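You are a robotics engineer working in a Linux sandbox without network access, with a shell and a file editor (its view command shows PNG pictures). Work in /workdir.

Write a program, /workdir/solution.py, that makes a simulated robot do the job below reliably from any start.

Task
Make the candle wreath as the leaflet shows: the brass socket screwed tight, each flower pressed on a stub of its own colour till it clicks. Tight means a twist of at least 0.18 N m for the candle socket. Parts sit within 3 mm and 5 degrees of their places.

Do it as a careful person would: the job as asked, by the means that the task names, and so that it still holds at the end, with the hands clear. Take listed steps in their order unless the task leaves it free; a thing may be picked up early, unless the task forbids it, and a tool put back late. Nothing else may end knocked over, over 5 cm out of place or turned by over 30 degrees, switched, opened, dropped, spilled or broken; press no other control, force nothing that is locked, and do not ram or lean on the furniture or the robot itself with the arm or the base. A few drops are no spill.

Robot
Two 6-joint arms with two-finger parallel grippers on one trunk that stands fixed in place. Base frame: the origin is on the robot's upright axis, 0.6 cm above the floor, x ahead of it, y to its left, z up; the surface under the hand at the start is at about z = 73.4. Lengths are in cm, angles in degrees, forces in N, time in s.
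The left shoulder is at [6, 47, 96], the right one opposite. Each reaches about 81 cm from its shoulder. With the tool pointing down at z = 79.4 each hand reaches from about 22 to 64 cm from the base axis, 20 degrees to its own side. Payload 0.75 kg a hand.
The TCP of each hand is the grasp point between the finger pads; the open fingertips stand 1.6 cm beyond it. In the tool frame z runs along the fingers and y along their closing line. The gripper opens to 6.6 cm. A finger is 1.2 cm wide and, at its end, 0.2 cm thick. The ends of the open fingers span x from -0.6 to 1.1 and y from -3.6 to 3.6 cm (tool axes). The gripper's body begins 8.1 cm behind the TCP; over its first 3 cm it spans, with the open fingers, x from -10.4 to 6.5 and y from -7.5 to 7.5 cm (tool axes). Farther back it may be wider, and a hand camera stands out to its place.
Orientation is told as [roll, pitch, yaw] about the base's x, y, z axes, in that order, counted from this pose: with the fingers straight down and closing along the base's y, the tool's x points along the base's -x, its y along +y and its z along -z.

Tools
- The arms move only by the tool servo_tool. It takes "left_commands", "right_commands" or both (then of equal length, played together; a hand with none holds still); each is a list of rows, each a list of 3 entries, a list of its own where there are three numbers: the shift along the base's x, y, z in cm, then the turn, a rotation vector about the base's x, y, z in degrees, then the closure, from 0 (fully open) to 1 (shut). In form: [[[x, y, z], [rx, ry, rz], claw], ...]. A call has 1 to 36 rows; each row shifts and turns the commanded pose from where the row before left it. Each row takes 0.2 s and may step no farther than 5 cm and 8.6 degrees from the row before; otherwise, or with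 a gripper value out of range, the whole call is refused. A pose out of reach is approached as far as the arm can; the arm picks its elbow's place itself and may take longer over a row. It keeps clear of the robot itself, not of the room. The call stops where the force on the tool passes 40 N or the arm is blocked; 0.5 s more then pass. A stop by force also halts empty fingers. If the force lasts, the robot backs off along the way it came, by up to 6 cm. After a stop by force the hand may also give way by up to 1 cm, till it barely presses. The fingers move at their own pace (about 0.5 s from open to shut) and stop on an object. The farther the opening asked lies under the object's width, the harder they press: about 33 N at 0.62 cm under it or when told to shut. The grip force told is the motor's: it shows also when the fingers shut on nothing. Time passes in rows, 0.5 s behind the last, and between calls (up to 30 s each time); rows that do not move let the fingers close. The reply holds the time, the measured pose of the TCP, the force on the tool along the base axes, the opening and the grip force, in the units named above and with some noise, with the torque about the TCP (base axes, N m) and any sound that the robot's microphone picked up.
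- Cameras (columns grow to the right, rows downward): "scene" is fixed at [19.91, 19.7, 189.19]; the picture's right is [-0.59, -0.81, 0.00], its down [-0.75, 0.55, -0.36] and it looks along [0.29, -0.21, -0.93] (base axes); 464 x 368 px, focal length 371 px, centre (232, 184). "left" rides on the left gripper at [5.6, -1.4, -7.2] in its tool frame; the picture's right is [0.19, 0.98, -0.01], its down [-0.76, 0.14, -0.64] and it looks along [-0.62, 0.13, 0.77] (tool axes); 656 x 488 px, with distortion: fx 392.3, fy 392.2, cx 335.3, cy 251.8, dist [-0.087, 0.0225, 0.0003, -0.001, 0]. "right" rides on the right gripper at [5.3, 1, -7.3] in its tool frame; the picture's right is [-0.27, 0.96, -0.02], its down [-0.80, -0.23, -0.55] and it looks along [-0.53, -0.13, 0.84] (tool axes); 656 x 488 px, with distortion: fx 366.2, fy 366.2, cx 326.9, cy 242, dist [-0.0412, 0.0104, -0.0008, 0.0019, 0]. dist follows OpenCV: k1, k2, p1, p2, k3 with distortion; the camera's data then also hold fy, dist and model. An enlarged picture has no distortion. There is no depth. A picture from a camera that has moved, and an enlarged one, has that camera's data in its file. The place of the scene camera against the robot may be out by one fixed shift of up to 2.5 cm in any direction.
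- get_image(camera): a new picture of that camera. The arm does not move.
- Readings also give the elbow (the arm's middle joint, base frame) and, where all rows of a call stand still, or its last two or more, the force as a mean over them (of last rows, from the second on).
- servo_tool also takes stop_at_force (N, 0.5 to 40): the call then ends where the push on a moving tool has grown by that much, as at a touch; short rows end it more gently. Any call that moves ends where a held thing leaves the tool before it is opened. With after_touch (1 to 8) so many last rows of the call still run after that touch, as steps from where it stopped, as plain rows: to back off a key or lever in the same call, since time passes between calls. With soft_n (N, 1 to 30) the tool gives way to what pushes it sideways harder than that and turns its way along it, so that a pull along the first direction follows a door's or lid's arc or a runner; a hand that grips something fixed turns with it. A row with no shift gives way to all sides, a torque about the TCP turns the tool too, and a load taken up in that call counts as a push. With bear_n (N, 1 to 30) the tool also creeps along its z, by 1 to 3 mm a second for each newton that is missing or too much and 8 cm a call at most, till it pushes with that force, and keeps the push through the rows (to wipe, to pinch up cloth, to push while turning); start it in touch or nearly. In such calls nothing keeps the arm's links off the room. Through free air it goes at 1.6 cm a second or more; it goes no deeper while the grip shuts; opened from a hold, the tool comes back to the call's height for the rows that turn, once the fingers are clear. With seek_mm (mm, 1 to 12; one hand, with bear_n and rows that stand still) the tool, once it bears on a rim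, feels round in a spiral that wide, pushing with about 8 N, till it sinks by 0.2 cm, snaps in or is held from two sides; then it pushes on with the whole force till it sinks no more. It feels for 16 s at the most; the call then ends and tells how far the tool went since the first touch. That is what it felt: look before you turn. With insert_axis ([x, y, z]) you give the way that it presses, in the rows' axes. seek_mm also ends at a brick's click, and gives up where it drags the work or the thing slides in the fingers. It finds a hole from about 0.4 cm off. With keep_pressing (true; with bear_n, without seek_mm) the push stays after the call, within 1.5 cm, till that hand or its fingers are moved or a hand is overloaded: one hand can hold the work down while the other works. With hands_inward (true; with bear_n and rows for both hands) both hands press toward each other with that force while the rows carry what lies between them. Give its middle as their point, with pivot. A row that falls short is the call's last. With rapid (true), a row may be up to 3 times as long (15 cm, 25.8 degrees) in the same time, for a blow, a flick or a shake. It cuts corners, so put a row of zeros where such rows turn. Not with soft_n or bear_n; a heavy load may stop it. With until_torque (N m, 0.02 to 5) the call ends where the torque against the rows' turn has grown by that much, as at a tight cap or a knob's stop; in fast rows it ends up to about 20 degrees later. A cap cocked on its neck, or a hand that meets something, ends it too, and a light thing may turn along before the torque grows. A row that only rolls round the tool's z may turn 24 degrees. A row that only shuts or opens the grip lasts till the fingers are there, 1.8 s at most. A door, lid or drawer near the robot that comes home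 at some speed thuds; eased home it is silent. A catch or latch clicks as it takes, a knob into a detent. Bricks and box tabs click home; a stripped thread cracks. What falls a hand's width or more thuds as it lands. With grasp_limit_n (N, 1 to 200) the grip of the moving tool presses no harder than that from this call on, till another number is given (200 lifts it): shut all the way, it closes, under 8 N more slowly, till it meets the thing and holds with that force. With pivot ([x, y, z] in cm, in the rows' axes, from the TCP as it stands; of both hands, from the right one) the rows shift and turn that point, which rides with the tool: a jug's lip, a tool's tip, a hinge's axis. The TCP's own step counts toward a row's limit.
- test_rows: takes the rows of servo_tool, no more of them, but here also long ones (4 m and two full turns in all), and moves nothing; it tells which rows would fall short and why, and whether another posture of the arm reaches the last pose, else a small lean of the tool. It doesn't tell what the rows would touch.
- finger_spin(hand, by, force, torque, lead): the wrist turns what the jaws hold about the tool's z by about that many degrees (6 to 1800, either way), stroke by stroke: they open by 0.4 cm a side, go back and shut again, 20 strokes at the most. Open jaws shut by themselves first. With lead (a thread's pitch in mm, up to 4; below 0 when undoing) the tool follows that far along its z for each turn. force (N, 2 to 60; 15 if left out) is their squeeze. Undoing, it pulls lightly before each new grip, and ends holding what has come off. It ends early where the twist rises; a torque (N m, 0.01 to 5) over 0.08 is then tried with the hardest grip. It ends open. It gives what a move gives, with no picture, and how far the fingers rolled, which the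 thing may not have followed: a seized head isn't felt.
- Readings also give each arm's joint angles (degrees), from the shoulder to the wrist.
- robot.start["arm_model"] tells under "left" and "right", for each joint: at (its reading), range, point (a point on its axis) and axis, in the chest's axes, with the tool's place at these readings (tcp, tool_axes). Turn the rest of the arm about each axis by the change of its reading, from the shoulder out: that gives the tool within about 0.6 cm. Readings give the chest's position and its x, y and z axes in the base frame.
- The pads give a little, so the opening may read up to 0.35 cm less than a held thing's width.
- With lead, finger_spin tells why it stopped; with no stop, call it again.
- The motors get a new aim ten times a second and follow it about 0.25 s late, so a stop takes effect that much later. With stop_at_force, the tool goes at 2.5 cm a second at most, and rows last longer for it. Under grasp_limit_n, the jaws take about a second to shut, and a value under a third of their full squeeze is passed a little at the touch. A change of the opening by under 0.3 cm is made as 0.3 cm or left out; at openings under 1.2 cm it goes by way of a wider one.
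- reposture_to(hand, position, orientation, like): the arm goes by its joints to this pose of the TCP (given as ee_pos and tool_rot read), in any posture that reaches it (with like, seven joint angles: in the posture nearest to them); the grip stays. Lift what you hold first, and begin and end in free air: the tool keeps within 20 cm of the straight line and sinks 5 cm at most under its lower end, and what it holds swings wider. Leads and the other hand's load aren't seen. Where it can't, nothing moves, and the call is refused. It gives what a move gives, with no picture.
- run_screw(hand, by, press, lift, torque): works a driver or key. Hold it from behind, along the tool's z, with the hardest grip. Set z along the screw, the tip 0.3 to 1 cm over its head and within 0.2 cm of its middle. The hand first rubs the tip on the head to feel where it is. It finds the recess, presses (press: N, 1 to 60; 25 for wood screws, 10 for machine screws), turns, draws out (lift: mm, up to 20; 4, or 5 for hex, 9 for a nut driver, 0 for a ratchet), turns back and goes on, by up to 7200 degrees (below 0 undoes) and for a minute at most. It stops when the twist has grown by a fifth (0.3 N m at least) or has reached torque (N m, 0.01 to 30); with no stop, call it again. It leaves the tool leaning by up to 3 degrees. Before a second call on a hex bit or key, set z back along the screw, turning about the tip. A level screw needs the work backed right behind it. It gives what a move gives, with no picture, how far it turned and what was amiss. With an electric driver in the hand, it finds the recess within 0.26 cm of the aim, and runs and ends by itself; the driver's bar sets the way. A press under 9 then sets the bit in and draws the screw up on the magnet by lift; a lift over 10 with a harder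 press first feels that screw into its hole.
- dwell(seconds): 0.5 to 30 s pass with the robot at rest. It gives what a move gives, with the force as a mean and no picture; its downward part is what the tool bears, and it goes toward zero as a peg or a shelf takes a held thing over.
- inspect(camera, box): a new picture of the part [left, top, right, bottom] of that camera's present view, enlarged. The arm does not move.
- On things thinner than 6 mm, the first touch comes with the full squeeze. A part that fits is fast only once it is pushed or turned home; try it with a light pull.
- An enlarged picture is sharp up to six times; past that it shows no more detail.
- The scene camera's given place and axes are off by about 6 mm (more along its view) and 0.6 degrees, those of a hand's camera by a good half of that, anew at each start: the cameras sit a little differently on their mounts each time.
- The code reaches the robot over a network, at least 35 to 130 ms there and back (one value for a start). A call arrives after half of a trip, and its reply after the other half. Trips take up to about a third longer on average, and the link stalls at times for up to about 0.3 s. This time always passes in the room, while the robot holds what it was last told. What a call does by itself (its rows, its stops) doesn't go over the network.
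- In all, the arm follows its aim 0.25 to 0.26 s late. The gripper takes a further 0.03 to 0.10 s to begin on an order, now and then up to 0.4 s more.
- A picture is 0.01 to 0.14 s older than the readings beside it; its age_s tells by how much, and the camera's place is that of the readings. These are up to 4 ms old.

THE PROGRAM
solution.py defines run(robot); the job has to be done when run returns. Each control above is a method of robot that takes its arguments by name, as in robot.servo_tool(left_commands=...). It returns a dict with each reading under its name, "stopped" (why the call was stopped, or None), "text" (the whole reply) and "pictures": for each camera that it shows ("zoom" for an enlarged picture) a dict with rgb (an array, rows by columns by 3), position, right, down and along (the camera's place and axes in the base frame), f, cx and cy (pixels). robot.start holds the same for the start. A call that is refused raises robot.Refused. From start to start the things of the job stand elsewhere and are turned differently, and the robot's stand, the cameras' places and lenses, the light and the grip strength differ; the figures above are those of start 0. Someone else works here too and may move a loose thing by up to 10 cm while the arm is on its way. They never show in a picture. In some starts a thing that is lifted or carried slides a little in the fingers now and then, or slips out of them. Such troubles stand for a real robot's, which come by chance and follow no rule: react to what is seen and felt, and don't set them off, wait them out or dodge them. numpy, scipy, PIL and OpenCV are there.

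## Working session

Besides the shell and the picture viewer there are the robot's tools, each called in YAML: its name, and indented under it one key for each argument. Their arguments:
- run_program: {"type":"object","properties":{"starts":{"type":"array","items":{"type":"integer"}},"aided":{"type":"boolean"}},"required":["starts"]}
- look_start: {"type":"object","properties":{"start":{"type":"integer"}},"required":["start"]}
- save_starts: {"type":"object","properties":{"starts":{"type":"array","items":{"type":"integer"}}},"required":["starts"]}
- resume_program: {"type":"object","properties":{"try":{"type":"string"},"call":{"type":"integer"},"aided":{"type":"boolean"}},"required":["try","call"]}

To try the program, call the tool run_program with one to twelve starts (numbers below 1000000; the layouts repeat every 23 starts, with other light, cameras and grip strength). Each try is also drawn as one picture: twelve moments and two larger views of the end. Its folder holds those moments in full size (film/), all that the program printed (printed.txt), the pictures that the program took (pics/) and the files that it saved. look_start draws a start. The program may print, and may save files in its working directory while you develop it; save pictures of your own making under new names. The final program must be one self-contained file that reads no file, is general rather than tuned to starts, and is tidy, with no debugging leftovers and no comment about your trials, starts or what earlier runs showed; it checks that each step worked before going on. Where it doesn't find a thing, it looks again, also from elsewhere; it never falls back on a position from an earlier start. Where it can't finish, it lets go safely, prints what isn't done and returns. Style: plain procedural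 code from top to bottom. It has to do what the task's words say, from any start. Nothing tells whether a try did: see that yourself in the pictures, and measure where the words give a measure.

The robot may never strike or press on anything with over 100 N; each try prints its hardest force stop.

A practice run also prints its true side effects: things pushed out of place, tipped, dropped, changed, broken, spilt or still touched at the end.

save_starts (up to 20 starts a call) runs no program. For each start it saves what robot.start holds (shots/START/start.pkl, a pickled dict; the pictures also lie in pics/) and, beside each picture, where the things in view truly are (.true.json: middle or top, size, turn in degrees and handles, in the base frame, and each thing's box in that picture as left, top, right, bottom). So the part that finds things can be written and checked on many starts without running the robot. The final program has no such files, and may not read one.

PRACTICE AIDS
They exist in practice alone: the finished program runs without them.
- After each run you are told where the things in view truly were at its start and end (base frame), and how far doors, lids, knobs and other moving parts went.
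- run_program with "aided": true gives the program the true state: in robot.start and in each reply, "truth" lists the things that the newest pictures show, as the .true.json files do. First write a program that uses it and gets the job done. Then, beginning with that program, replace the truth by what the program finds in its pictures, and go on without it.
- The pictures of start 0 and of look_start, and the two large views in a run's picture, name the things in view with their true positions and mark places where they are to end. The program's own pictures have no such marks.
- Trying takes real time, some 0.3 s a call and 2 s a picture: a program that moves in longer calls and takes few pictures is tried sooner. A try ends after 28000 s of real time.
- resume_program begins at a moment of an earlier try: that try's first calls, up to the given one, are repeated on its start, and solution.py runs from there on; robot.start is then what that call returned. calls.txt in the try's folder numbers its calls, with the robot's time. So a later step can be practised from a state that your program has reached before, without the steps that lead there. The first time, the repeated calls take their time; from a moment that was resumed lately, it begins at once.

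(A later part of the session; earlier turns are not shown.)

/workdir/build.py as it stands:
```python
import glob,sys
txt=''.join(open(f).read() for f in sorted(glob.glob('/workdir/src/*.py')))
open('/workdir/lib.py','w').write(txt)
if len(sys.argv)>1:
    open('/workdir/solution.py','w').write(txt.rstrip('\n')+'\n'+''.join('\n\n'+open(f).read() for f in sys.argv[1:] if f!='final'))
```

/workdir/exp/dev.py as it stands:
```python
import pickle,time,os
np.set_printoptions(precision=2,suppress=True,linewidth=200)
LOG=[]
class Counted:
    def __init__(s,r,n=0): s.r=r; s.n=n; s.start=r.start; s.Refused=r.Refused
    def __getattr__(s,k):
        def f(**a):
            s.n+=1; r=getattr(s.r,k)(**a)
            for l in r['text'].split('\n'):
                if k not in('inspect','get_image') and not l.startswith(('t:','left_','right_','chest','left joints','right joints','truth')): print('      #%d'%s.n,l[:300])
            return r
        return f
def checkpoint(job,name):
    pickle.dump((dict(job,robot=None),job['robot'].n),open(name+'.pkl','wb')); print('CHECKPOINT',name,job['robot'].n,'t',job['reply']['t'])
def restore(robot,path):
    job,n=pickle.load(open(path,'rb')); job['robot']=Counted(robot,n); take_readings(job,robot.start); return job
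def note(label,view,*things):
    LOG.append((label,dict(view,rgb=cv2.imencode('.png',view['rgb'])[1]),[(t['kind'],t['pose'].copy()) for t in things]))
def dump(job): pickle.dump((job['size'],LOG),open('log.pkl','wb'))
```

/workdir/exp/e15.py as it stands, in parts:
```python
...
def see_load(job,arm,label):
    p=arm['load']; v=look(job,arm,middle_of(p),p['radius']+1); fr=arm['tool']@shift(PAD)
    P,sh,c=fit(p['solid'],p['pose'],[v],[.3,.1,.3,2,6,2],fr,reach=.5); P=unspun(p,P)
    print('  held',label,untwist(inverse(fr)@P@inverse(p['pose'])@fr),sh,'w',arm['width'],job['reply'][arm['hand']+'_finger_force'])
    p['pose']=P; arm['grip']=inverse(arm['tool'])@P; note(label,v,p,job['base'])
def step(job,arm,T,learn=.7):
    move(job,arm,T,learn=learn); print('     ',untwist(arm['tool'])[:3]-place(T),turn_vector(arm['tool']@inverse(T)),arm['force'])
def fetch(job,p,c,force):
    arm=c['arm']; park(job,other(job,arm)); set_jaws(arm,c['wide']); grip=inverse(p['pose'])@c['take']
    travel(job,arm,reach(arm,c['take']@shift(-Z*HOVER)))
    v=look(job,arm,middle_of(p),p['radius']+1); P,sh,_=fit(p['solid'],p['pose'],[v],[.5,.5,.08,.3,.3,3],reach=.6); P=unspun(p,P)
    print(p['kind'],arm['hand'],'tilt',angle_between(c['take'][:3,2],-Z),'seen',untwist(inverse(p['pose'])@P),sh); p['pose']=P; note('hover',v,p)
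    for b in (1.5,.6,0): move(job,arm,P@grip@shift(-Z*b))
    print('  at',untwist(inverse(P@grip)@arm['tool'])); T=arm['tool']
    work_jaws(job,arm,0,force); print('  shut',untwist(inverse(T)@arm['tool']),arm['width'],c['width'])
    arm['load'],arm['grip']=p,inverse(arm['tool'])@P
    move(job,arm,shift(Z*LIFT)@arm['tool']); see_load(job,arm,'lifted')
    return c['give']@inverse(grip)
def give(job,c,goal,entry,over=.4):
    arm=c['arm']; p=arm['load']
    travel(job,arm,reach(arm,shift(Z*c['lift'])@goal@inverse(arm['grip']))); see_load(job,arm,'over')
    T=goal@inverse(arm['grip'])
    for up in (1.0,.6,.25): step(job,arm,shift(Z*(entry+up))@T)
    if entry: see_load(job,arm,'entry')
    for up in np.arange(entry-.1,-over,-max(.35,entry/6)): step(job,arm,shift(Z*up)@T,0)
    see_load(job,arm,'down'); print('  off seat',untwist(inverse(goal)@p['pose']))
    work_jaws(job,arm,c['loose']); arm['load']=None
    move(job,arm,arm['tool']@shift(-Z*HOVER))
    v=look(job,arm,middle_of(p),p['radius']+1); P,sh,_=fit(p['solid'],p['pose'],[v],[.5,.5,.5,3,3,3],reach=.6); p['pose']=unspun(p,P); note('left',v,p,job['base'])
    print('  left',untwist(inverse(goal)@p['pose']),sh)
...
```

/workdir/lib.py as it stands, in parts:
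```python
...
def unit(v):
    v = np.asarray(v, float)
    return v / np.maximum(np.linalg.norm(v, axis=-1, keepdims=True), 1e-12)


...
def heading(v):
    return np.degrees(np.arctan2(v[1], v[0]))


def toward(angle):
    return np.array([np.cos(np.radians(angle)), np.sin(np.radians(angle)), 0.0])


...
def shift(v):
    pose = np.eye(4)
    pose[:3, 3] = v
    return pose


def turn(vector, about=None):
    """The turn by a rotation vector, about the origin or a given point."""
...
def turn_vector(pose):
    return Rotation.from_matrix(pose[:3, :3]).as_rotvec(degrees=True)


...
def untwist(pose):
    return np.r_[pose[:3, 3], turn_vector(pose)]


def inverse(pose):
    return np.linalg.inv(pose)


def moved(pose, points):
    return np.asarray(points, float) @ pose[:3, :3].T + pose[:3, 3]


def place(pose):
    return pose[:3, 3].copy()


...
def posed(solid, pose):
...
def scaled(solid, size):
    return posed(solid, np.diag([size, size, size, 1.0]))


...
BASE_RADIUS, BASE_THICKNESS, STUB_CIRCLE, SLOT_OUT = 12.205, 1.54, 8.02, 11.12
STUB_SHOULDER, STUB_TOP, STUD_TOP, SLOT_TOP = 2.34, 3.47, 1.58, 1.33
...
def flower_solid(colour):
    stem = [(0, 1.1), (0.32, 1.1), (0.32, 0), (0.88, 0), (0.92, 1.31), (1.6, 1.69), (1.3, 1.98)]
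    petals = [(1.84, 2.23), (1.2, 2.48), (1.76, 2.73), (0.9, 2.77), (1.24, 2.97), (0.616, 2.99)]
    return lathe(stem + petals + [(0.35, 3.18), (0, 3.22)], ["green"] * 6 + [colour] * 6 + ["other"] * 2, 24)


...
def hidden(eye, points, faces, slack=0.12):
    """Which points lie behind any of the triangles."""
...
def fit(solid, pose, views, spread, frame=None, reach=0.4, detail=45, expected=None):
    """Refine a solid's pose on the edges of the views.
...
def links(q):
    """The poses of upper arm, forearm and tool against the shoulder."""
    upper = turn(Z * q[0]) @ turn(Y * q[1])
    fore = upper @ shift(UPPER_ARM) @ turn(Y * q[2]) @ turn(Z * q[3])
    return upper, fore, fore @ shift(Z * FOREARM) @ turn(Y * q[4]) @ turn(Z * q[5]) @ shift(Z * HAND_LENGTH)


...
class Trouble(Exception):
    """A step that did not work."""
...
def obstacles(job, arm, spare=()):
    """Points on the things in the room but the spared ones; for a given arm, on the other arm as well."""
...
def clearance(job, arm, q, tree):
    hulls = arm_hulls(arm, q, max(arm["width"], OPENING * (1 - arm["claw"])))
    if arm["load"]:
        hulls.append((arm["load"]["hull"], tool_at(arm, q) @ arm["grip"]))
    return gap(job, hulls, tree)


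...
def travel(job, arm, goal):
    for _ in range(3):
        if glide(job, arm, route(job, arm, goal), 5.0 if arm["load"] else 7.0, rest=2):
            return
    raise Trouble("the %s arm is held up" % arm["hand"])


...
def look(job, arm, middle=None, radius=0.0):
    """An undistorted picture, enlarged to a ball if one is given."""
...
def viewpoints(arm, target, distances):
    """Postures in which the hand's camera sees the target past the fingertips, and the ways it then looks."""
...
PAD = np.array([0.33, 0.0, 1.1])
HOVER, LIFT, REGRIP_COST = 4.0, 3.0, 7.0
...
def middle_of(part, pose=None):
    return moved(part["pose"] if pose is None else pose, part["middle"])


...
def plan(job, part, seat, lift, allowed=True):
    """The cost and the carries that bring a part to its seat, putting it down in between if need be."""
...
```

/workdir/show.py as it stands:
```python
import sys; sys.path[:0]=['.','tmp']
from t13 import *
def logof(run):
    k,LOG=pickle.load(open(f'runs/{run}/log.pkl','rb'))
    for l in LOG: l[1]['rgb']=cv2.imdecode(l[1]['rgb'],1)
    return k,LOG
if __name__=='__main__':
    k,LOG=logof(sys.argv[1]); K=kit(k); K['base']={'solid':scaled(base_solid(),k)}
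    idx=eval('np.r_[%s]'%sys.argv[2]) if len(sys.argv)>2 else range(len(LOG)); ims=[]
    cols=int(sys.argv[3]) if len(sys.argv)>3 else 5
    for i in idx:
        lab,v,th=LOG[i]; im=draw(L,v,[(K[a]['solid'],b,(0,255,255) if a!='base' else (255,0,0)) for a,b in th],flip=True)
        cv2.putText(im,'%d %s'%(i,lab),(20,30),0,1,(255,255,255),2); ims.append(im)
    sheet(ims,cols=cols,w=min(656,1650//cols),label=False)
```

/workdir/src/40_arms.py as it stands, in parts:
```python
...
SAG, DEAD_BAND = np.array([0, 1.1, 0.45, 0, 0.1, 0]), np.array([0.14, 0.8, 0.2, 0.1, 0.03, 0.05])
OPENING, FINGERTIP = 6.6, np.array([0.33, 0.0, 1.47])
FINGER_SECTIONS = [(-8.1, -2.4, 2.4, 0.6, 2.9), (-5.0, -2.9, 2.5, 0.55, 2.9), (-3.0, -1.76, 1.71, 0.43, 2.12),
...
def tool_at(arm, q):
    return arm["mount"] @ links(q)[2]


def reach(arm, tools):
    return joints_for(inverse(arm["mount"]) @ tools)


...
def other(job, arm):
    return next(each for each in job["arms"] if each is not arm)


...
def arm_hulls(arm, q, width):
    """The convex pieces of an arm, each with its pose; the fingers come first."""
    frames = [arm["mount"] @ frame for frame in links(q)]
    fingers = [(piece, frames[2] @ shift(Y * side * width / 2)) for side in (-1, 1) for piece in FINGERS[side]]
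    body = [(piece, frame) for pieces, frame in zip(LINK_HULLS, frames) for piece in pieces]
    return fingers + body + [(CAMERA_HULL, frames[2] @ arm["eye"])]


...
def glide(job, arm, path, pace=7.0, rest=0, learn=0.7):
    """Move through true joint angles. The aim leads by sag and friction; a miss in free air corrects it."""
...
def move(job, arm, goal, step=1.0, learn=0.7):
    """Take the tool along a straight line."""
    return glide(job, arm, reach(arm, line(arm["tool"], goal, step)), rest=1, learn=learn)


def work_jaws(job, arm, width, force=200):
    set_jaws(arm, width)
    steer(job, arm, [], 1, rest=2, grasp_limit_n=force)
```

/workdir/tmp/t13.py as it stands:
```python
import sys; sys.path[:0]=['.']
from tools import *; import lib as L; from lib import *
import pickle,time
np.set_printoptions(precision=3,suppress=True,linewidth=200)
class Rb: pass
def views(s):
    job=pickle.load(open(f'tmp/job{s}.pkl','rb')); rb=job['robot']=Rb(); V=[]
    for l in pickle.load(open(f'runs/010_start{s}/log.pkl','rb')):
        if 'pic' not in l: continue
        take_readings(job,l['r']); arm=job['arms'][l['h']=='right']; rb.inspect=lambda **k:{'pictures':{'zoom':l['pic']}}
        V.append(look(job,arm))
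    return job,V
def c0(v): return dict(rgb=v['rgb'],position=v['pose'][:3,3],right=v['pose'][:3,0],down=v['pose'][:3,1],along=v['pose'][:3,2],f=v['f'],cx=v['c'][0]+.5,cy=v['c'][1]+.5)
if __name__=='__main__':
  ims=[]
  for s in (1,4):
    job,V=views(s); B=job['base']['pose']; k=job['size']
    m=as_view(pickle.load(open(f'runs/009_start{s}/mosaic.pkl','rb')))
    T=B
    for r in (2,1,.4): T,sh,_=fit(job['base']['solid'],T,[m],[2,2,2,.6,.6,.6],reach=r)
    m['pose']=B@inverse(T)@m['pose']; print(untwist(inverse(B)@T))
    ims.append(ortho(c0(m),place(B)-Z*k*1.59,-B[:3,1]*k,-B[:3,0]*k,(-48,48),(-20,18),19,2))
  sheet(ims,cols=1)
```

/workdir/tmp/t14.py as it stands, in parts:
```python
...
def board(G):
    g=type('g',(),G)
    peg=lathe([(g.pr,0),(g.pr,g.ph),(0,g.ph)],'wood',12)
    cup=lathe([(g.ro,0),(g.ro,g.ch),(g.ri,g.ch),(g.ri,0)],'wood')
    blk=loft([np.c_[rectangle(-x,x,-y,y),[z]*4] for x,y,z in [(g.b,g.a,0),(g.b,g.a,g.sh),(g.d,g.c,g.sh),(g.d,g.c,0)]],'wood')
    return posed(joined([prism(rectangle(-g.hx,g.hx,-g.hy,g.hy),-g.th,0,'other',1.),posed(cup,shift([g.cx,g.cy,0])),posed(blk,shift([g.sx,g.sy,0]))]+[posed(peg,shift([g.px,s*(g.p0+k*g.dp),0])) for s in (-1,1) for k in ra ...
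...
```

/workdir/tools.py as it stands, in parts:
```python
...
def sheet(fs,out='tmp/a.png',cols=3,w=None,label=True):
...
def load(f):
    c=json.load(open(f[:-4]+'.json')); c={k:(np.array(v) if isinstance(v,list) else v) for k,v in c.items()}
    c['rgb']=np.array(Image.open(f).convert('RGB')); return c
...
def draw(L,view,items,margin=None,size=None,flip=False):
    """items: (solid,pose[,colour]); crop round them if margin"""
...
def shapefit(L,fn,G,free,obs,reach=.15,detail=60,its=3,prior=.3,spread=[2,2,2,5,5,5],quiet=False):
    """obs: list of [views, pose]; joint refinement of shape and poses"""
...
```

View /workdir/tmp/a.png

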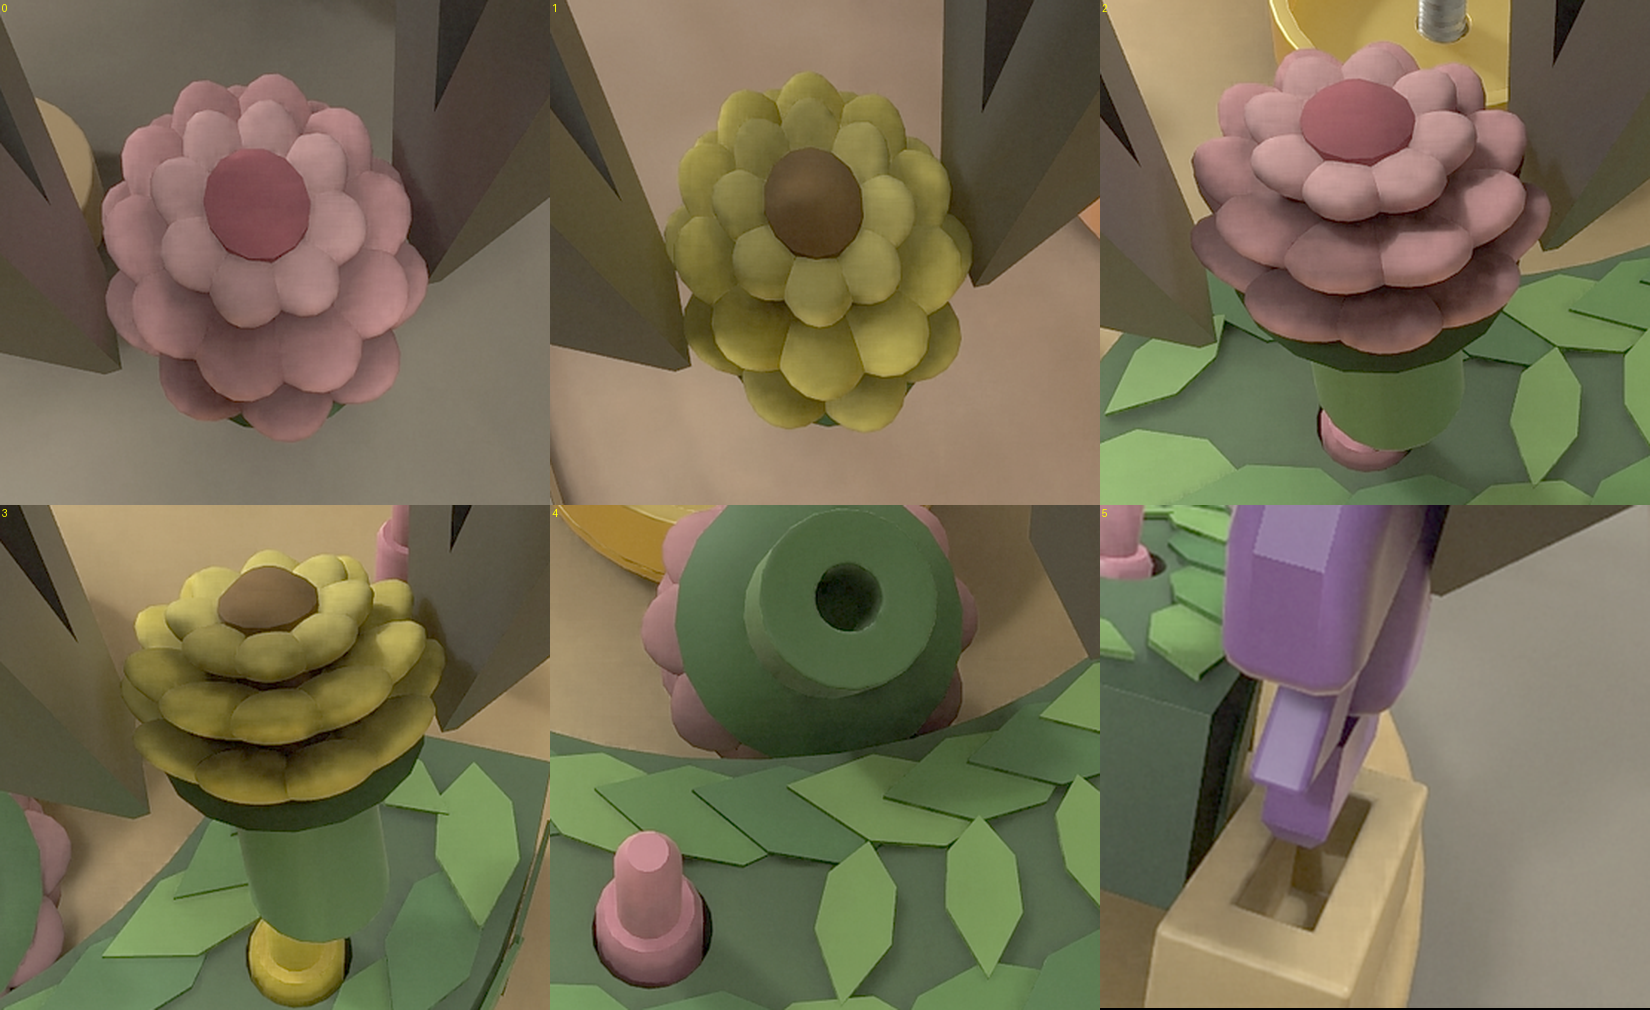

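```bash
cd /workdir && cat > src/65_watching.py <<'E'
# ---------------------------------------------------------------- watching the work


def among(job, view, thing):
    """The view, with everything else that may hide this thing."""
    others = [moved(each["pose"], each["solid"]["faces"]) for each in job["things"]
              if each is not thing and each["kind"] != "chimney"]
    return dict(view, screens=np.concatenate([view["screens"]] + others))


def refit(job, part, views, spread, frame=None, reach=0.5):
    """Refine a part's pose on these views and tell how much of its outline each of them shows."""
    pose, shares, _ = fit(part["solid"], part["pose"], [among(job, view, part) for view in views], spread, frame, reach)
    if len(part.get("likes", ())) > 12:
        pose = pose @ turn(-Z * turn_vector(inverse(part["pose"]) @ pose)[2])
    part["pose"] = pose
    return shares


def take_post(job, arm, points, spare=None):
    """Bring a hand's camera where it sees these points from the side and across the other hand's view."""
    target, mate = points.mean(0), other(job, arm)
    postures, ways = viewpoints(arm, target, (19, 24, 30, 38))
    theirs = unit((target - place(mate["tool"] @ mate["eye"])) * [1, 1, 0])
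    screens = np.concatenate([moved(pose, piece["faces"]) for piece, pose in arm_hulls(mate, mate["q"], mate["width"])])
    screens = among(job, {"screens": screens}, spare)["screens"]
    cost = (3 * (unit(ways * [1, 1, 0]) @ theirs) ** 2 + 6 * (ways[:, 2] + 0.45) ** 2 + np.linspace(0, 1.2, len(ways))
            + (postures[:, 3] / 150) ** 2 + (postures[:, 5] / 150) ** 2)
    tree, found = obstacles(job, arm), []
    for i in np.argsort(cost):
        if len(found) < 60 and clearance(job, arm, postures[i], tree) >= 2.9:
            found.append((cost[i] + 5 * hidden(place(tool_at(arm, postures[i]) @ arm["eye"]), points, screens).mean(), i))
    for _, i in sorted(found)[:3]:
        try:
            return travel(job, arm, postures[i])
        except Trouble:
            continue
    raise Trouble("the %s hand finds no place to look from" % arm["hand"])


def follow_base(job, arm):
    """Measure where the base now lies on the board."""
    base = job["base"]
    view = look(job, arm, place(base["pose"]), BASE_RADIUS)
    return refit(job, base, [view], [1, 1, 0, 0, 0, 4], reach=1.0)[0]


def true_view(job, arm, middle, radius):
    """A close view whose camera is placed by what it sees of the base."""
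    base = job["base"]
    wide = look(job, arm, middle, 9)
    seen = fit(base["solid"], base["pose"], [among(job, wide, base)], [0.1] * 3 + [0.3] * 3, shift(middle), 0.3)[0]
    view = look(job, arm, middle, radius)
    return dict(view, pose=base["pose"] @ inverse(seen) @ view["pose"])


E
cat >> src/40_arms.py <<'E'
def push(job, arm, goal, point, force):
    """Keep the tool at the goal and press down at a point, by setting each soft joint's aim beyond it."""
    q = reach(arm, goal)
    local = moved(inverse(goal), point)
    drops = np.array([point[2] - moved(tool_at(arm, q + step), local)[2] for step in np.eye(6) * 0.1]) / 0.1
    return glide(job, arm, [q + force * drops * np.degrees(1) ** 2 / 100 / STIFFNESS], pace=0.6, rest=2, learn=0)


E
sed -i 's/^OPENING, FINGERTIP = /STIFFNESS = np.array([43, 265, 227, 10, 37, 10])\n&/' src/40_arms.py
python3 - <<'E'
s=open('/workdir/exp/e15.py').read()
s=s[:s.index('def give(')].replace("arm['load'],arm['grip']=p,inverse(arm['tool'])@P","arm['load'],arm['grip']=p,inverse(T)@P")
s=s.replace("P,sh,c=fit(p['solid'],p['pose'],[v],[.3,.1,.3,2,6,2],fr,reach=.5)","P,sh,c=fit(p['solid'],p['pose'],[v],np.array([.3,.1,.3,2,6,2])*('flower' not in p['kind']),fr,reach=.5)")
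s+='''
PRESS=[]
def watch(job,arm,label,goal,use=True):
    p=arm['load']; V=[true_view(job,a,middle_of(p),p['radius']+1) for a in (arm,other(job,arm))]; fr=arm['tool']@shift(PAD); P=p['pose']
    for v,a in zip(V,(arm,other(job,arm))): print('       reg',moved(v['pose']@inverse(a['tool']@a['eye']),middle_of(p))-middle_of(p))
    sh=refit(job,p,V,[.3,.2,.3,2,6,2],fr); print('  watch',label,untwist(inverse(fr)@p['pose']@inverse(P)@fr),sh,'to seat',untwist(inverse(goal)@p['pose']),'w',arm['width'])
    for v in V: note(label,dict(v,tool=arm['tool'],w=arm['width']),p,job['base'])
    if use: arm['grip']=inverse(arm['tool'])@p['pose']
    else: p['pose']=P
def give(job,c,goal,entry,forces):
    arm=c['arm']; p=arm['load']; mate=other(job,arm); fl='flower' in p['kind']
    travel(job,arm,reach(arm,shift(Z*c['lift'])@goal@inverse(arm['grip']))); see_load(job,arm,'over')
    T=goal@inverse(arm['grip']); step(job,arm,shift(Z*(entry+1.1))@T)
    if entry:
        take_post(job,mate,moved(p['pose'],p['solid']['skin'][::20]),p); B=job['base']['pose']; print('  base',follow_base(job,mate),untwist(inverse(B)@job['base']['pose']))
        watch(job,arm,'entry',goal); T=goal@inverse(arm['grip'])
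    for up in (.75,.45,.2): step(job,arm,shift(Z*(entry+up))@T)
    for up in np.arange(entry-.1,-.3,-max(.3,entry/6)):
        step(job,arm,shift(Z*up)@T,0)
        if arm['tool'][2,3]-T[2,3]-up>.33: break
    if entry: watch(job,arm,'down',goal,False)
    if not entry or arm['tool'][2,3]-T[2,3]<entry-.15 or p['kind']=='socket':
        if p['kind']=='socket': return
        if fl:
            for f in (6,12,200): work_jaws(job,arm,0,f); watch(job,arm,'f%d'%f,goal,False)
        for F in forces:
            push(job,arm,shift(Z*(arm['tool'][2,3]-T[2,3]))@T,place(p['pose']),F); print('   push',F,place(arm['tool'])-place(T),turn_vector(arm['tool']@inverse(T)),arm['force'])
            PRESS.append((arm['hand'],F,arm['aim'],arm['read'],arm['force'],job['reply'][arm['hand']+'_moment']))
        step(job,arm,shift(Z*(arm['tool'][2,3]-T[2,3]))@T,0)
    work_jaws(job,arm,c['loose']); arm['load']=None
    move(job,arm,arm['tool']@shift(-Z*HOVER))
    V=[true_view(job,a,middle_of(p),p['radius']+1) for a in (arm,mate)] if entry else [look(job,arm,middle_of(p),p['radius']+1)]
    sh=refit(job,p,V,[.5,.5,.5,3,3,3]); note('left',V[-1],p,job['base']); print('  left',untwist(inverse(goal)@p['pose']),sh)
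    move(job,arm,shift(Z*3)@arm['tool'])
def do(job,parts,seats,lift,entry,force,forces,allowed=True):
    best=min([(plan(job,p,s,lift,allowed),p,s) for p in parts for s in seats],key=lambda x:x[0][0]); p,s=best[1:]
    for _ in range(3):
        ch=plan(job,p,s,lift,allowed)[1]; goal=fetch(job,p,ch[0],force); give(job,ch[0],goal,entry if len(ch)==1 else 0,forces if len(ch)==1 else [])
        if len(ch)==1: job['parts']=[x for x in job['parts'] if x is not p]; return ch[0]['arm']
def run(robot):
    job=restore(robot,'/workdir/runs/015_start4/a.pkl'); k=job['size']; B=lambda:job['base']['pose']
    of=lambda kd:[p for p in job['parts'] if kd in p['kind']]
    try:
        lean=job['kit']['pink flower']['grips'][:,2,2]
        do(job,of('pink'),[B()@shift((toward(202.5)*STUB_CIRCLE+Z*STUB_SHOULDER)*k)],3,(STUB_TOP-STUB_SHOULDER)*k,3,[4,8,12,16,20,25,30],lean<-.99)
        do(job,of('yellow'),[B()@shift((toward(337.5)*STUB_CIRCLE+Z*STUB_SHOULDER)*k)],3,(STUB_TOP-STUB_SHOULDER)*k,3,[4,8,12,16,20,25,30],lean>-.87)
    finally: dump(job); pickle.dump(PRESS,open('press.pkl','wb'))
'''
open('/workdir/exp/e16.py','w').write(s)
E
python3 build.py exp/dev.py exp/e16.py
```

```text
(no output)
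```

resume_program:
  try: "015_start4"
  call: 58

```text
start 4: the program ran to its end; ended at 233 s after 117 calls; force stops 0; side effects: none; picture: runs/016_start4/film.png
truly, at the start (base frame, cm): leafy arc middle [47.9, 34.1, 75.9], turned 180.0 degrees; leafy arc middle [61.9, 8.6, 77.0], turned -124.0 degrees; leafy arc middle [60.9, -29.9, 77.0], turned -91.0 degrees; leafy arc middle [66.8, -43.9, 77.0], turned 141.0 degrees; brass drip ring middle [45.8, 14.6, 76.5], turned -29.0 degrees; battery candle middle [36.4, -42.0, 78.6], turned 36.0 degrees; clear chimney middle [45.2, -44.4, 80.9], turned 90.0 degrees; purple bow middle [61.0, 34.3, 77.1], turned -79.0 degrees; pink silk flower middle [41.7, -31.9, 77.4], turned 80.0 degrees; yellow silk flower middle [36.5, -4.7, 76.4], turned -54.0 degrees; pink silk flower middle [38.8, 25.8, 76.4], turned 0.0 degrees; yellow silk flower middle [50.8, -32.1, 77.4], turned 115.0 degrees; pink silk flower middle [71.4, 30.2, 76.4], turned -136.0 degrees; yellow silk flower middle [49.2, -55.5, 76.4], turned 63.0 degrees; pink silk flower middle [69.7, 19.0, 76.4], turned -22.0 degrees; yellow silk flower middle [49.6, 8.6, 77.4], turned -30.0 degrees
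truly, at the end (base frame, cm): leafy arc middle [47.9, 34.1, 75.9], turned 180.0 degrees; leafy arc middle [61.9, 8.6, 77.0], turned -124.0 degrees; leafy arc middle [60.9, -29.9, 77.0], turned -91.0 degrees; leafy arc middle [66.8, -43.9, 77.0], turned 141.0 degrees; brass drip ring middle [45.8, 14.6, 76.5], turned -29.0 degrees; clear chimney middle [45.2, -44.4, 80.9], turned 90.0 degrees; purple bow middle [61.0, 34.3, 77.1], turned -79.0 degrees; pink silk flower middle [42.9, -16.0, 77.4], turned 147.0 degrees; yellow silk flower middle [60.1, -14.5, 78.9], turned -38.0 degrees; pink silk flower middle [38.8, 25.8, 76.4], turned 0.0 degrees; pink silk flower middle [71.4, 30.2, 76.4], turned -136.0 degrees; yellow silk flower middle [49.2, -55.5, 76.4], turned 63.0 degrees; pink silk flower middle [69.7, 19.0, 76.4], turned -22.0 degrees; yellow silk flower middle [49.6, 8.6, 77.4], turned -30.0 degrees; candle socket middle [57.3, 15.5, 77.6], turned -103.0 degrees; wreath base middle [55.2, -9.7, 78.3], turned -92.0 degrees
-6.2  2.6]
  left [-0.55  0.34 -2.92 -0.45 -3.6  -0.1 ] [0.08 0.12]
yellow flower right tilt 30.00000000000083 seen [-0.05 -0.02  0.08  0.01 -0.25  0.  ] [0.51]
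  at [ 0.09  0.08 -0.03  0.02 -0.11 -0.01]
  shut [-0.12  0.13 -0.02 -0.23  0.1  -0.43] 3.12 3.492653221372394
  held lifted [-0. -0. -0.  0.  0. -0.] [0.2] w 3.19 4.2
  held over [ 0.  0.  0. -0. -0.  0.] [0.22] w 3.69 4.3
      [-0.13 -0.1  -0.26] [-0.52  0.6   0.04] [-8.1 -4.7  1.2]
  base 0.773843961356655 [ 1.22  0.93 -0.    0.    0.   -2.57]
       reg [ 0.03  0.09 -0.07]
       reg [-0.01  0.04  0.02]
  watch entry [ 0.07  0.15  0.14  0.3   1.09 -0.17] [0.55 0.54] to seat [-0.23  0.1   1.74 -0.51  1.87  0.04] w 3.69
      [ 0.02  0.19 -0.14] [-0.21 -0.03  0.19] [11.3  7.  -2.7]
      [0.04 0.04 0.07] [-0.21 -0.02  0.19] [10.3  6.5 -2.9]
      [0.05 0.01 0.05] [ 0.17 -0.16 -0.12] [1.6 1.3 0.8]
      [0.1  0.02 0.33] [ 0.27 -0.33 -0.21] [0.8 0.7 2.1]
      [ 0.01 -0.02  0.27] [ 0.28 -0.33 -0.19] [-0.5 -0.5  2.4]
      [-0.01 -0.08  0.27] [ 0.21 -0.02 -0.14] [-5.6 -3.5  2.6]
      [ 0.05 -0.07  0.21] [ 0.19 -0.14 -0.08] [-5.5 -3.9  2. ]
      [ 0.11 -0.03  0.44] [ 0.29 -0.32 -0.07] [-2.4 -1.6  1.2]
       reg [ 0.04  0.1  -0.03]
       reg [-0.01  0.06 -0.02]
  watch down [-0.03 -0.   -0.02  0.08  0.16 -0.05] [0.54 0.54] to seat [ 0.12 -0.07  0.25  0.01 -0.26 -0.07] w 3.69
       reg [ 0.04  0.1  -0.03]
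       reg [-0.01  0.06 -0.03]
  watch f6 [-0.03 -0.   -0.02  0.07  0.18 -0.04] [0.54 0.53] to seat [ 0.12 -0.07  0.25  0.02 -0.24 -0.07] w 3.69
       reg [ 0.04  0.09 -0.03]
       reg [-0.01  0.06 -0.02]
  watch f12 [-0.03 -0.   -0.03  0.22  0.09 -0.13] [0.54 0.53] to seat [ 0.14 -0.07  0.27 -0.16 -0.42 -0.06] w 3.65
       reg [ 0.04  0.09 -0.03]
       reg [-0.02  0.05 -0.02]
  watch f200 [-0.03  0.   -0.04  0.11  0.05 -0.06] [0.54 0.53] to seat [ 0.15 -0.07  0.28 -0.02 -0.46 -0.06] w 3.61
   push 4 [-0.35 -0.25 -0.32] [-0.25  0.65  0.12] [0.93 0.2  1.91]
   push 8 [-0.5  -0.35 -0.86] [-0.59  1.25 -0.19] [-6.78 -4.64 10.9 ]
   push 12 [-0.73 -0.56 -2.07] [-1.19  2.17 -0.24] [-0.44 -0.3   9.27]
   push 16 [-0.64 -0.48 -2.14] [-0.89  1.65 -0.21] [-6.36 -4.47 22.67]
   push 20 [-0.62 -0.46 -2.15] [-0.76  1.61 -0.36] [-6.65 -4.81 27.25]
   push 25 [-0.62 -0.48 -2.15] [-0.58  1.83 -0.31] [ 2.86  1.   28.18]
   push 30 [-0.72 -0.55 -2.24] [-1.06  2.13 -0.38] [ 2.6   1.52 33.24]
      [-0.12 -0.08  0.15] [-0.09 -0.07  0.06] [-5.1 -3.6  1.7]
  left [ 0.44  0.08 -1.93 -6.02 -6.18  0.06] [0.16 0.16]
```

```bash
cd /workdir; head -48 runs/016_start4/printed.txt | cut -c1-200; python3 show.py 016_start4 1,2,3,4,5,6,11,12,15,16,17,18 4
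```

```text
pink flower right tilt 0.0 seen [ 0.05  0.06  0.08 -0.01  0.   -0.  ] [0.48]
  at [-0.1   0.11 -0.05  0.07 -0.05 -0.2 ]
  shut [ 0.26  0.05  0.22  0.1   0.39 -0.  ] 3.19 3.492653221372394
  held lifted [-0. -0. -0. -0.  0.  0.] [0.18] w 3.15 5.7
  held over [-0. -0. -0. -0.  0. -0.] [0.17] w 3.15 4.7
      [ 0.2  -0.02  0.14] [-0.03  0.03 -0.16] [1.2 1.9 2.4]
  base 0.7740704678407568 [ 0.08  0.04  0.    0.    0.   -0.04]
       reg [ 0.02  0.03 -0.1 ]
       reg [ 0.01  0.   -0.02]
  watch entry [-0.24  0.03 -0.13  3.23  2.31 -0.01] [0.3  0.49] to seat [ 0.34 -0.18  2.43 -3.73  1.42 -0.16] w 3.15
      [ 0.06 -0.13 -0.12] [-0.21 -0.09 -0.12] [ 9.1  6.6 -1.7]
      [-0.04 -0.03 -0.02] [-0.15  0.13  0.09] [-1.3 -0.4  2. ]
      [0.04 0.05 0.03] [-0.07 -0.08  0.1 ] [0.  0.  2.8]
      [0.08 0.1  0.09] [ 0.08 -0.07  0.01] [0.9 0.5 2.3]
      [0.05 0.21 0.19] [ 0.44 -0.28 -0.05] [2.8 2.4 4.9]
      [0.12 0.28 0.44] [ 0.72 -0.55  0.16] [1.  1.9 6. ]
       reg [ 0.03  0.04 -0.1 ]
       reg [-0.    0.01 -0.04]
  watch down [ 0.02 -0.02 -0.22  2.06  6.49  0.27] [0.31 0.47] to seat [ 0.06  0.04  1.02 -3.32  4.89  0.16] w 3.19
       reg [ 0.04  0.04 -0.1 ]
       reg [-0.    0.02 -0.04]
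  watch f6 [ 0.01 -0.03 -0.21  2.04  6.64  0.28] [0.3  0.44] to seat [ 0.06  0.03  1.01 -3.35  5.05  0.16] w 3.19
       reg [ 0.03  0.04 -0.1 ]
       reg [-0.    0.02 -0.04]
  watch f12 [-0.01 -0.02 -0.25  1.75  6.66  0.29] [0.3  0.42] to seat [ 0.07  0.06  1.04 -3.07  5.14  0.06] w 2.96
       reg [ 0.02  0.05 -0.1 ]
       reg [-0.01  0.02 -0.04]
  watch f200 [-0.    0.06 -0.28  4.3   6.64  0.19] [0.28 0.4 ] to seat [ 0.07  0.04  1.08 -5.52  4.44  0.14] w 2.66
   push 4 [0.11 0.27 0.8 ] [ 0.73 -0.56 -0.13] [3.91 3.96 9.23]
   push 8 [0.04 0.19 0.78] [ 0.3  -0.56  0.14] [ 3.64  4.33 13.24]
   push 12 [-0.03  0.14  0.77] [-0.05 -0.49  0.32] [ 1.32  2.13 16.96]
   push 16 [-0.04  0.14  0.77] [-0.12 -0.71  0.42] [ 2.71  3.69 21.9 ]
   push 20 [-0.04  0.14  0.76] [-0.19 -0.77  0.62] [ 3.05  4.67 25.45]
   push 25 [-0.05  0.14  0.75] [-0.33 -0.91  0.81] [ 1.67  3.77 28.93]
   push 30 [-1.62 -1.23 -2.97] [-4.36  2.98  1.72] [-0.55  1.76 14.23]
      [-0.47 -0.07 -0.23] [-0.22  0.47  0.29] [-8.8 -6.2  2.6]
  left [-0.55  0.34 -2.92 -0.45 -3.6  -0.1 ] [0.08 0.12]
yellow flower right tilt 30.00000000000083 seen [-0.05 -0.02  0.08  0.01 -0.25  0.  ] [0.51]
  at [ 0.09  0.08 -0.03  0.02 -0.11 -0.01]
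  shut [-0.12  0.13 -0.02 -0.23  0.1  -0.43] 3.12 3.492653221372394
  held lifted [-0. -0. -0.  0.  0. -0.] [0.2] w 3.19 4.2
  held over [ 0.  0.  0. -0. -0.  0.] [0.22] w 3.69 4.3
      [-0.13 -0.1  -0.26] [-0.52  0.6   0.04] [-8.1 -4.7  1.2]
  base 0.773843961356655 [ 1.22  0.93 -0.    0.    0.   -2.57]
       reg [ 0.03  0.09 -0.07]
       reg [-0.01  0.04  0.02]
  watch entry [ 0.07  0.15  0.14  0.3   1.09 -0.17] [0.55 0.54] to seat [-0.23  0.1   1.74 -0.51  1.87  0.04] w 3.69
      [ 0.02  0.19 -0.14] [-0.21 -0.03  0.19] [11.3  7.  -2.7]
```

View /workdir/tmp/a.png

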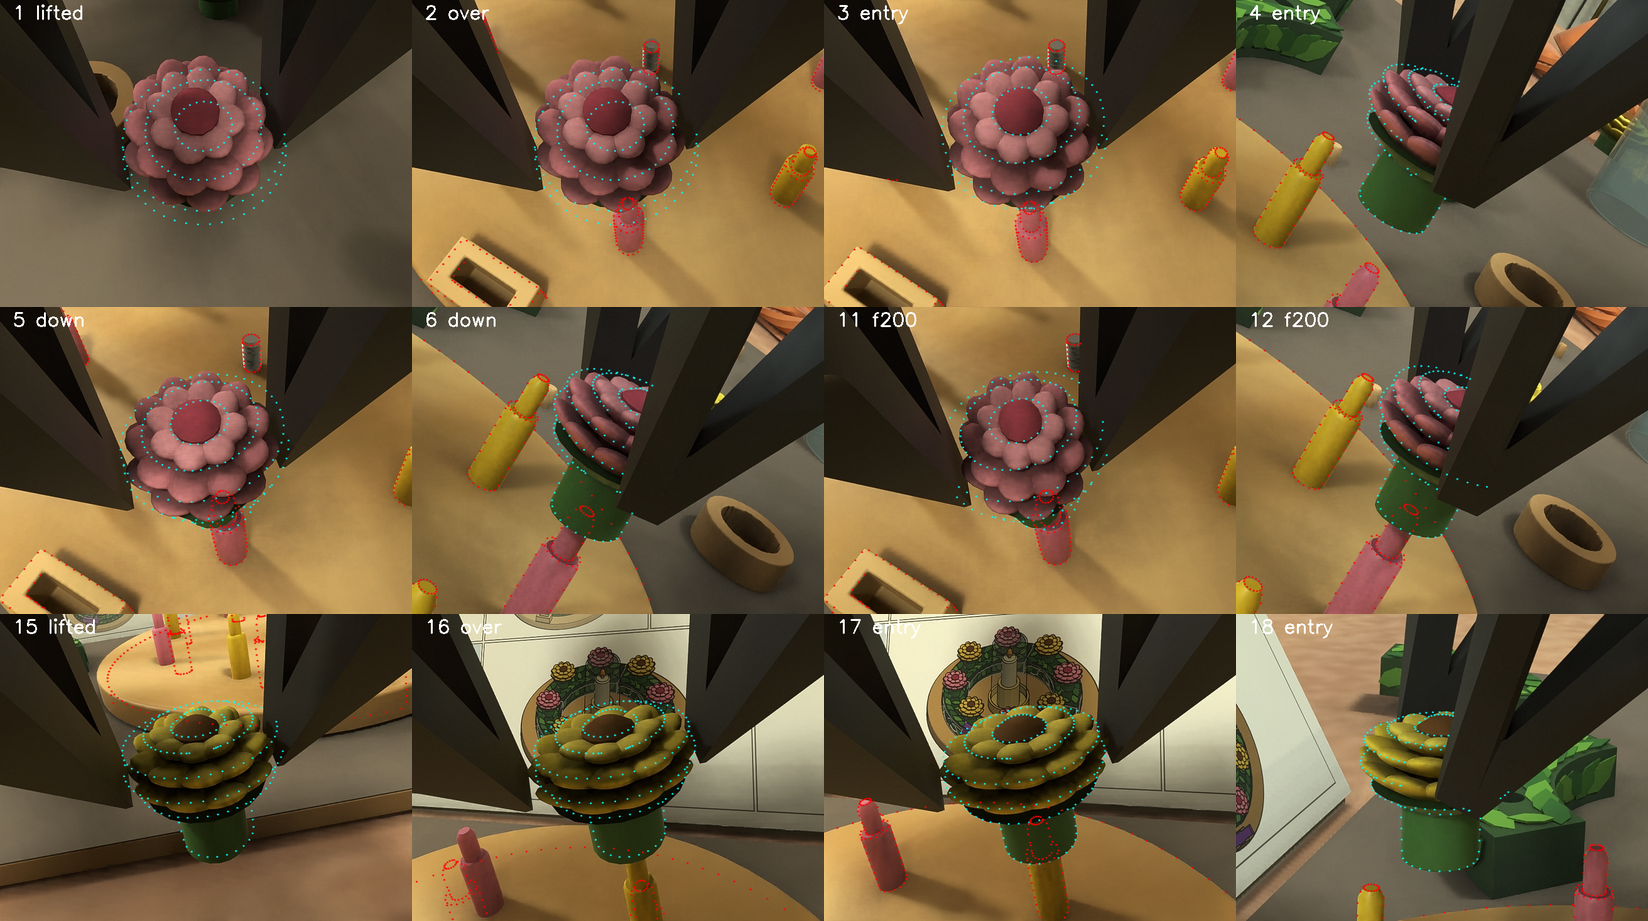

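```bash
cd /workdir && cat > tmp/t22.py <<'E'
import sys; sys.path[:0]=['.','tmp']
from show import *
k,LOG=logof('016_start4'); F=scaled(flower_solid('pink'),k); ims=[]
for ids in ((3,4),(5,6),(9,10),(11,12),(15,),(16,),(17,18),(25,26)):
    V=[LOG[i][1] for i in ids]; P=LOG[ids[0]][2][0][1]; B=LOG[ids[0]][2][1][1]
    T=V[0].get('tool',LOG[17][1]['tool']@inverse(LOG[17][2][0][1])@P if 0 else None)
    y=(inverse(P)@T)[:3,1] if T is not None else (inverse(LOG[17][2][0][1])@LOG[17][1]['tool'])[:3,1]
    P=P@turn(Z*(heading(y)-90))
    fn=lambda G:posed(F,np.diag([G['x'],G['y'],G['z'],1]))
    w=V[0].get('w',{15:3.19,16:3.69}.get(ids[0])); G=dict(x=1,y=w/3.7,z=1)
    P=fit(fn(G),P,V,[.3,.3,.3,5,5,0],P@shift(Z*2),.5)[0]; obs=[[V,P]]
    G=shapefit(L,fn,G,['x','y','z'] if len(ids)>1 else ['y','z'],obs,reach=.12,its=4,prior=.1,spread=[1,1,1,5,5,0],quiet=True); P=obs[0][1]
    print(ids,w,w/3.7,{a:round(b,3) for a,b in G.items()},moved(inverse(B),place(P))-(toward(202.5)*STUB_CIRCLE+Z*STUB_SHOULDER)*k,P[:3,2]*57.3,fit(fn(G),P,V,[0]*6)[1])
    ims+=[draw(L,v,[(fn(G),P)],.5,330,True) for v in V]
sheet(ims,cols=5)
P=pickle.load(open('runs/016_start4/press.pkl','rb'))
for h,Fc,aim,read,f,mo in P:
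    T=links(read)[2]; J=np.array([np.r_[(place(links(read+d)[2])-place(T))/100,np.radians(turn_vector(links(read+d)[2]@inverse(T)))]/np.radians(.01) for d in np.eye(6)*.01])
    print(Fc,aim-read,J@np.r_[f,mo])
E
python3 tmp/t22.py
```

```text
(3, 4) 3.15 0.8513513513513513 {'x': np.float64(0.99), 'y': np.float64(0.895), 'z': np.float64(0.985)} [0.275 0.062 2.435] [-1.036  3.522 57.182] [0.359 0.541]
(5, 6) 3.19 0.8621621621621621 {'x': np.float64(1.006), 'y': np.float64(0.905), 'z': np.float64(0.997)} [-0.069  0.122  1.032] [ 1.869  4.926 57.057] [0.353 0.509]
(9, 10) 2.96 0.7999999999999999 {'x': np.float64(1.003), 'y': np.float64(0.846), 'z': np.float64(1.004)} [-0.071  0.064  1.002] [ 1.838  5.979 56.958] [0.356 0.526]
(11, 12) 2.66 0.7189189189189189 {'x': np.float64(1.003), 'y': np.float64(0.779), 'z': np.float64(1.01)} [-0.084  0.05   0.991] [ 2.018  6.225 56.925] [0.37  0.462]
(15,) 3.19 0.8621621621621621 {'x': 1, 'y': np.float64(0.832), 'z': np.float64(0.949)} [-10.53    8.794  -1.265] [-0.02  -0.266 57.299] [0.56]
(16,) 3.69 0.9972972972972972 {'x': 1, 'y': np.float64(1.033), 'z': np.float64(1.033)} [13.944  0.031  2.612] [-0.087  0.693 57.296] [0.548]
(17, 18) 3.69 0.9972972972972972 {'x': np.float64(1.006), 'y': np.float64(1.005), 'z': np.float64(1.008)} [12.703 -0.704  1.731] [ 0.93   1.031 57.283] [0.547 0.519]
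(25, 26) 3.61 0.9756756756756756 {'x': np.float64(1.012), 'y': np.float64(1.004), 'z': np.float64(1.004)} [13.132 -0.618  0.269] [-1.844 -1.479 57.251] [0.535 0.52 ]
4 [-0.207  0.257 -0.193 -0.657  1.003  0.017] [ 0.31  -5.62  -4.467  0.331 -1.259 -0.037]
8 [-0.299  0.715  0.076 -0.563  0.802  0.03 ] [ 0.5   -7.814 -5.706  0.538 -1.383  0.007]
12 [-0.39   1.167  0.393 -0.545  0.524 -0.015] [ 0.364 -9.343 -5.738  0.485 -0.759  0.037]
16 [-0.459  1.711  0.498 -0.615  0.751 -0.166] [  0.534 -12.171  -7.786   0.606  -1.199   0.028]
20 [-0.486  2.161  0.788 -0.779  0.787 -0.046] [  0.854 -14.076  -9.01    0.756  -1.331  -0.005]
25 [-0.556  2.751  1.104 -0.895  0.87  -0.017] [  0.966 -15.763  -9.554   0.789  -1.102  -0.021]
30 [-0.754  0.189 -0.46  -0.348  0.388  0.261] [ 0.878 -7.439 -4.016  0.371 -0.138 -0.025]
4 [ 0.248  0.31  -0.863 -0.409  0.86   0.484] [-0.204 -1.5   -1.163  0.035 -0.53   0.041]
8 [ 0.21   0.892 -0.718 -0.113  0.543 -0.033] [-0.371 -5.631 -1.468  0.015  0.392  0.079]
12 [ 0.266  0.89   0.073 -0.019  0.549 -0.033] [ 0.031 -5.674 -3.178 -0.088 -0.776 -0.082]
16 [0.251 2.556 0.393 0.276 0.506 0.033] [ -0.337 -12.757  -5.611  -0.044  -0.649  -0.004]
20 [ 0.261  3.165  0.735  0.319  1.289 -0.146] [ -0.426 -15.818  -7.411  -0.069  -1.294  -0.012]
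25 [ 0.378  3.826  1.281 -0.163  1.899  0.225] [ -0.354 -17.989 -11.132  -0.106  -3.221  -0.069]
30 [ 0.305  4.454  1.837  0.216  2.097 -0.099] [ -0.052 -21.464 -13.291   0.1    -4.022   0.056]
```

View /workdir/tmp/a.png

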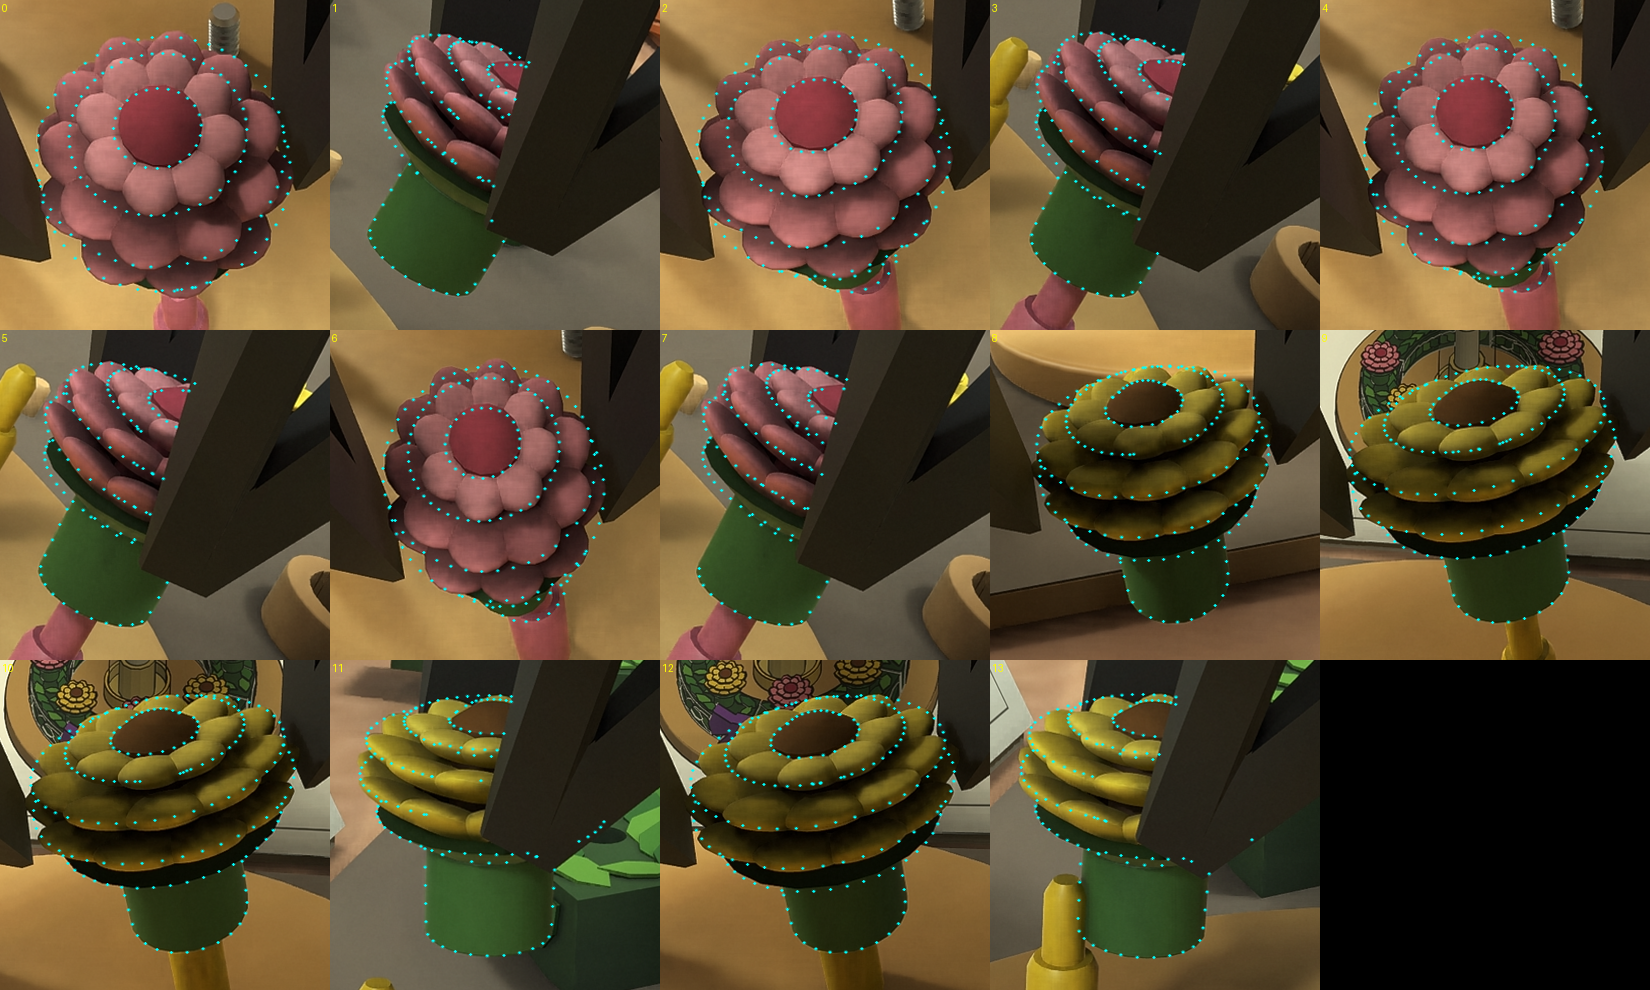

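```bash
cd /workdir
cat exp/e12.py | head -40; cut -c1-170 runs/012_start1/printed.txt | head -70
```

```text
def run(robot):
    init(robot); out=[]
    for h in SH: repos(robot,h,[85*SG[h],-25,115,0,90,0],quiet=True)
    for h,q0 in (('left',[-40,40,55,10,70,20]),):
        q=np.array(q0,float); repos(robot,h,q,quiet=True)
        for j,st,n in ((0,.04,20),(1,.06,20),(2,.06,20),(3,.06,20),(4,.06,20),(slice(0,6),.06,25)):
          for d in (1,-1):
            if j==1 and d<0: q=q.copy(); q[1]-=1.1
            for i in range(n):
              q=q.copy(); q[j]+=d*st
              jmove(robot,h,q,rest=0,quiet=True); out.append((h,q,ik(h,*pose(h)),joints(h)))
    pickle.dump(out,open('fr.pkl','wb'))
```

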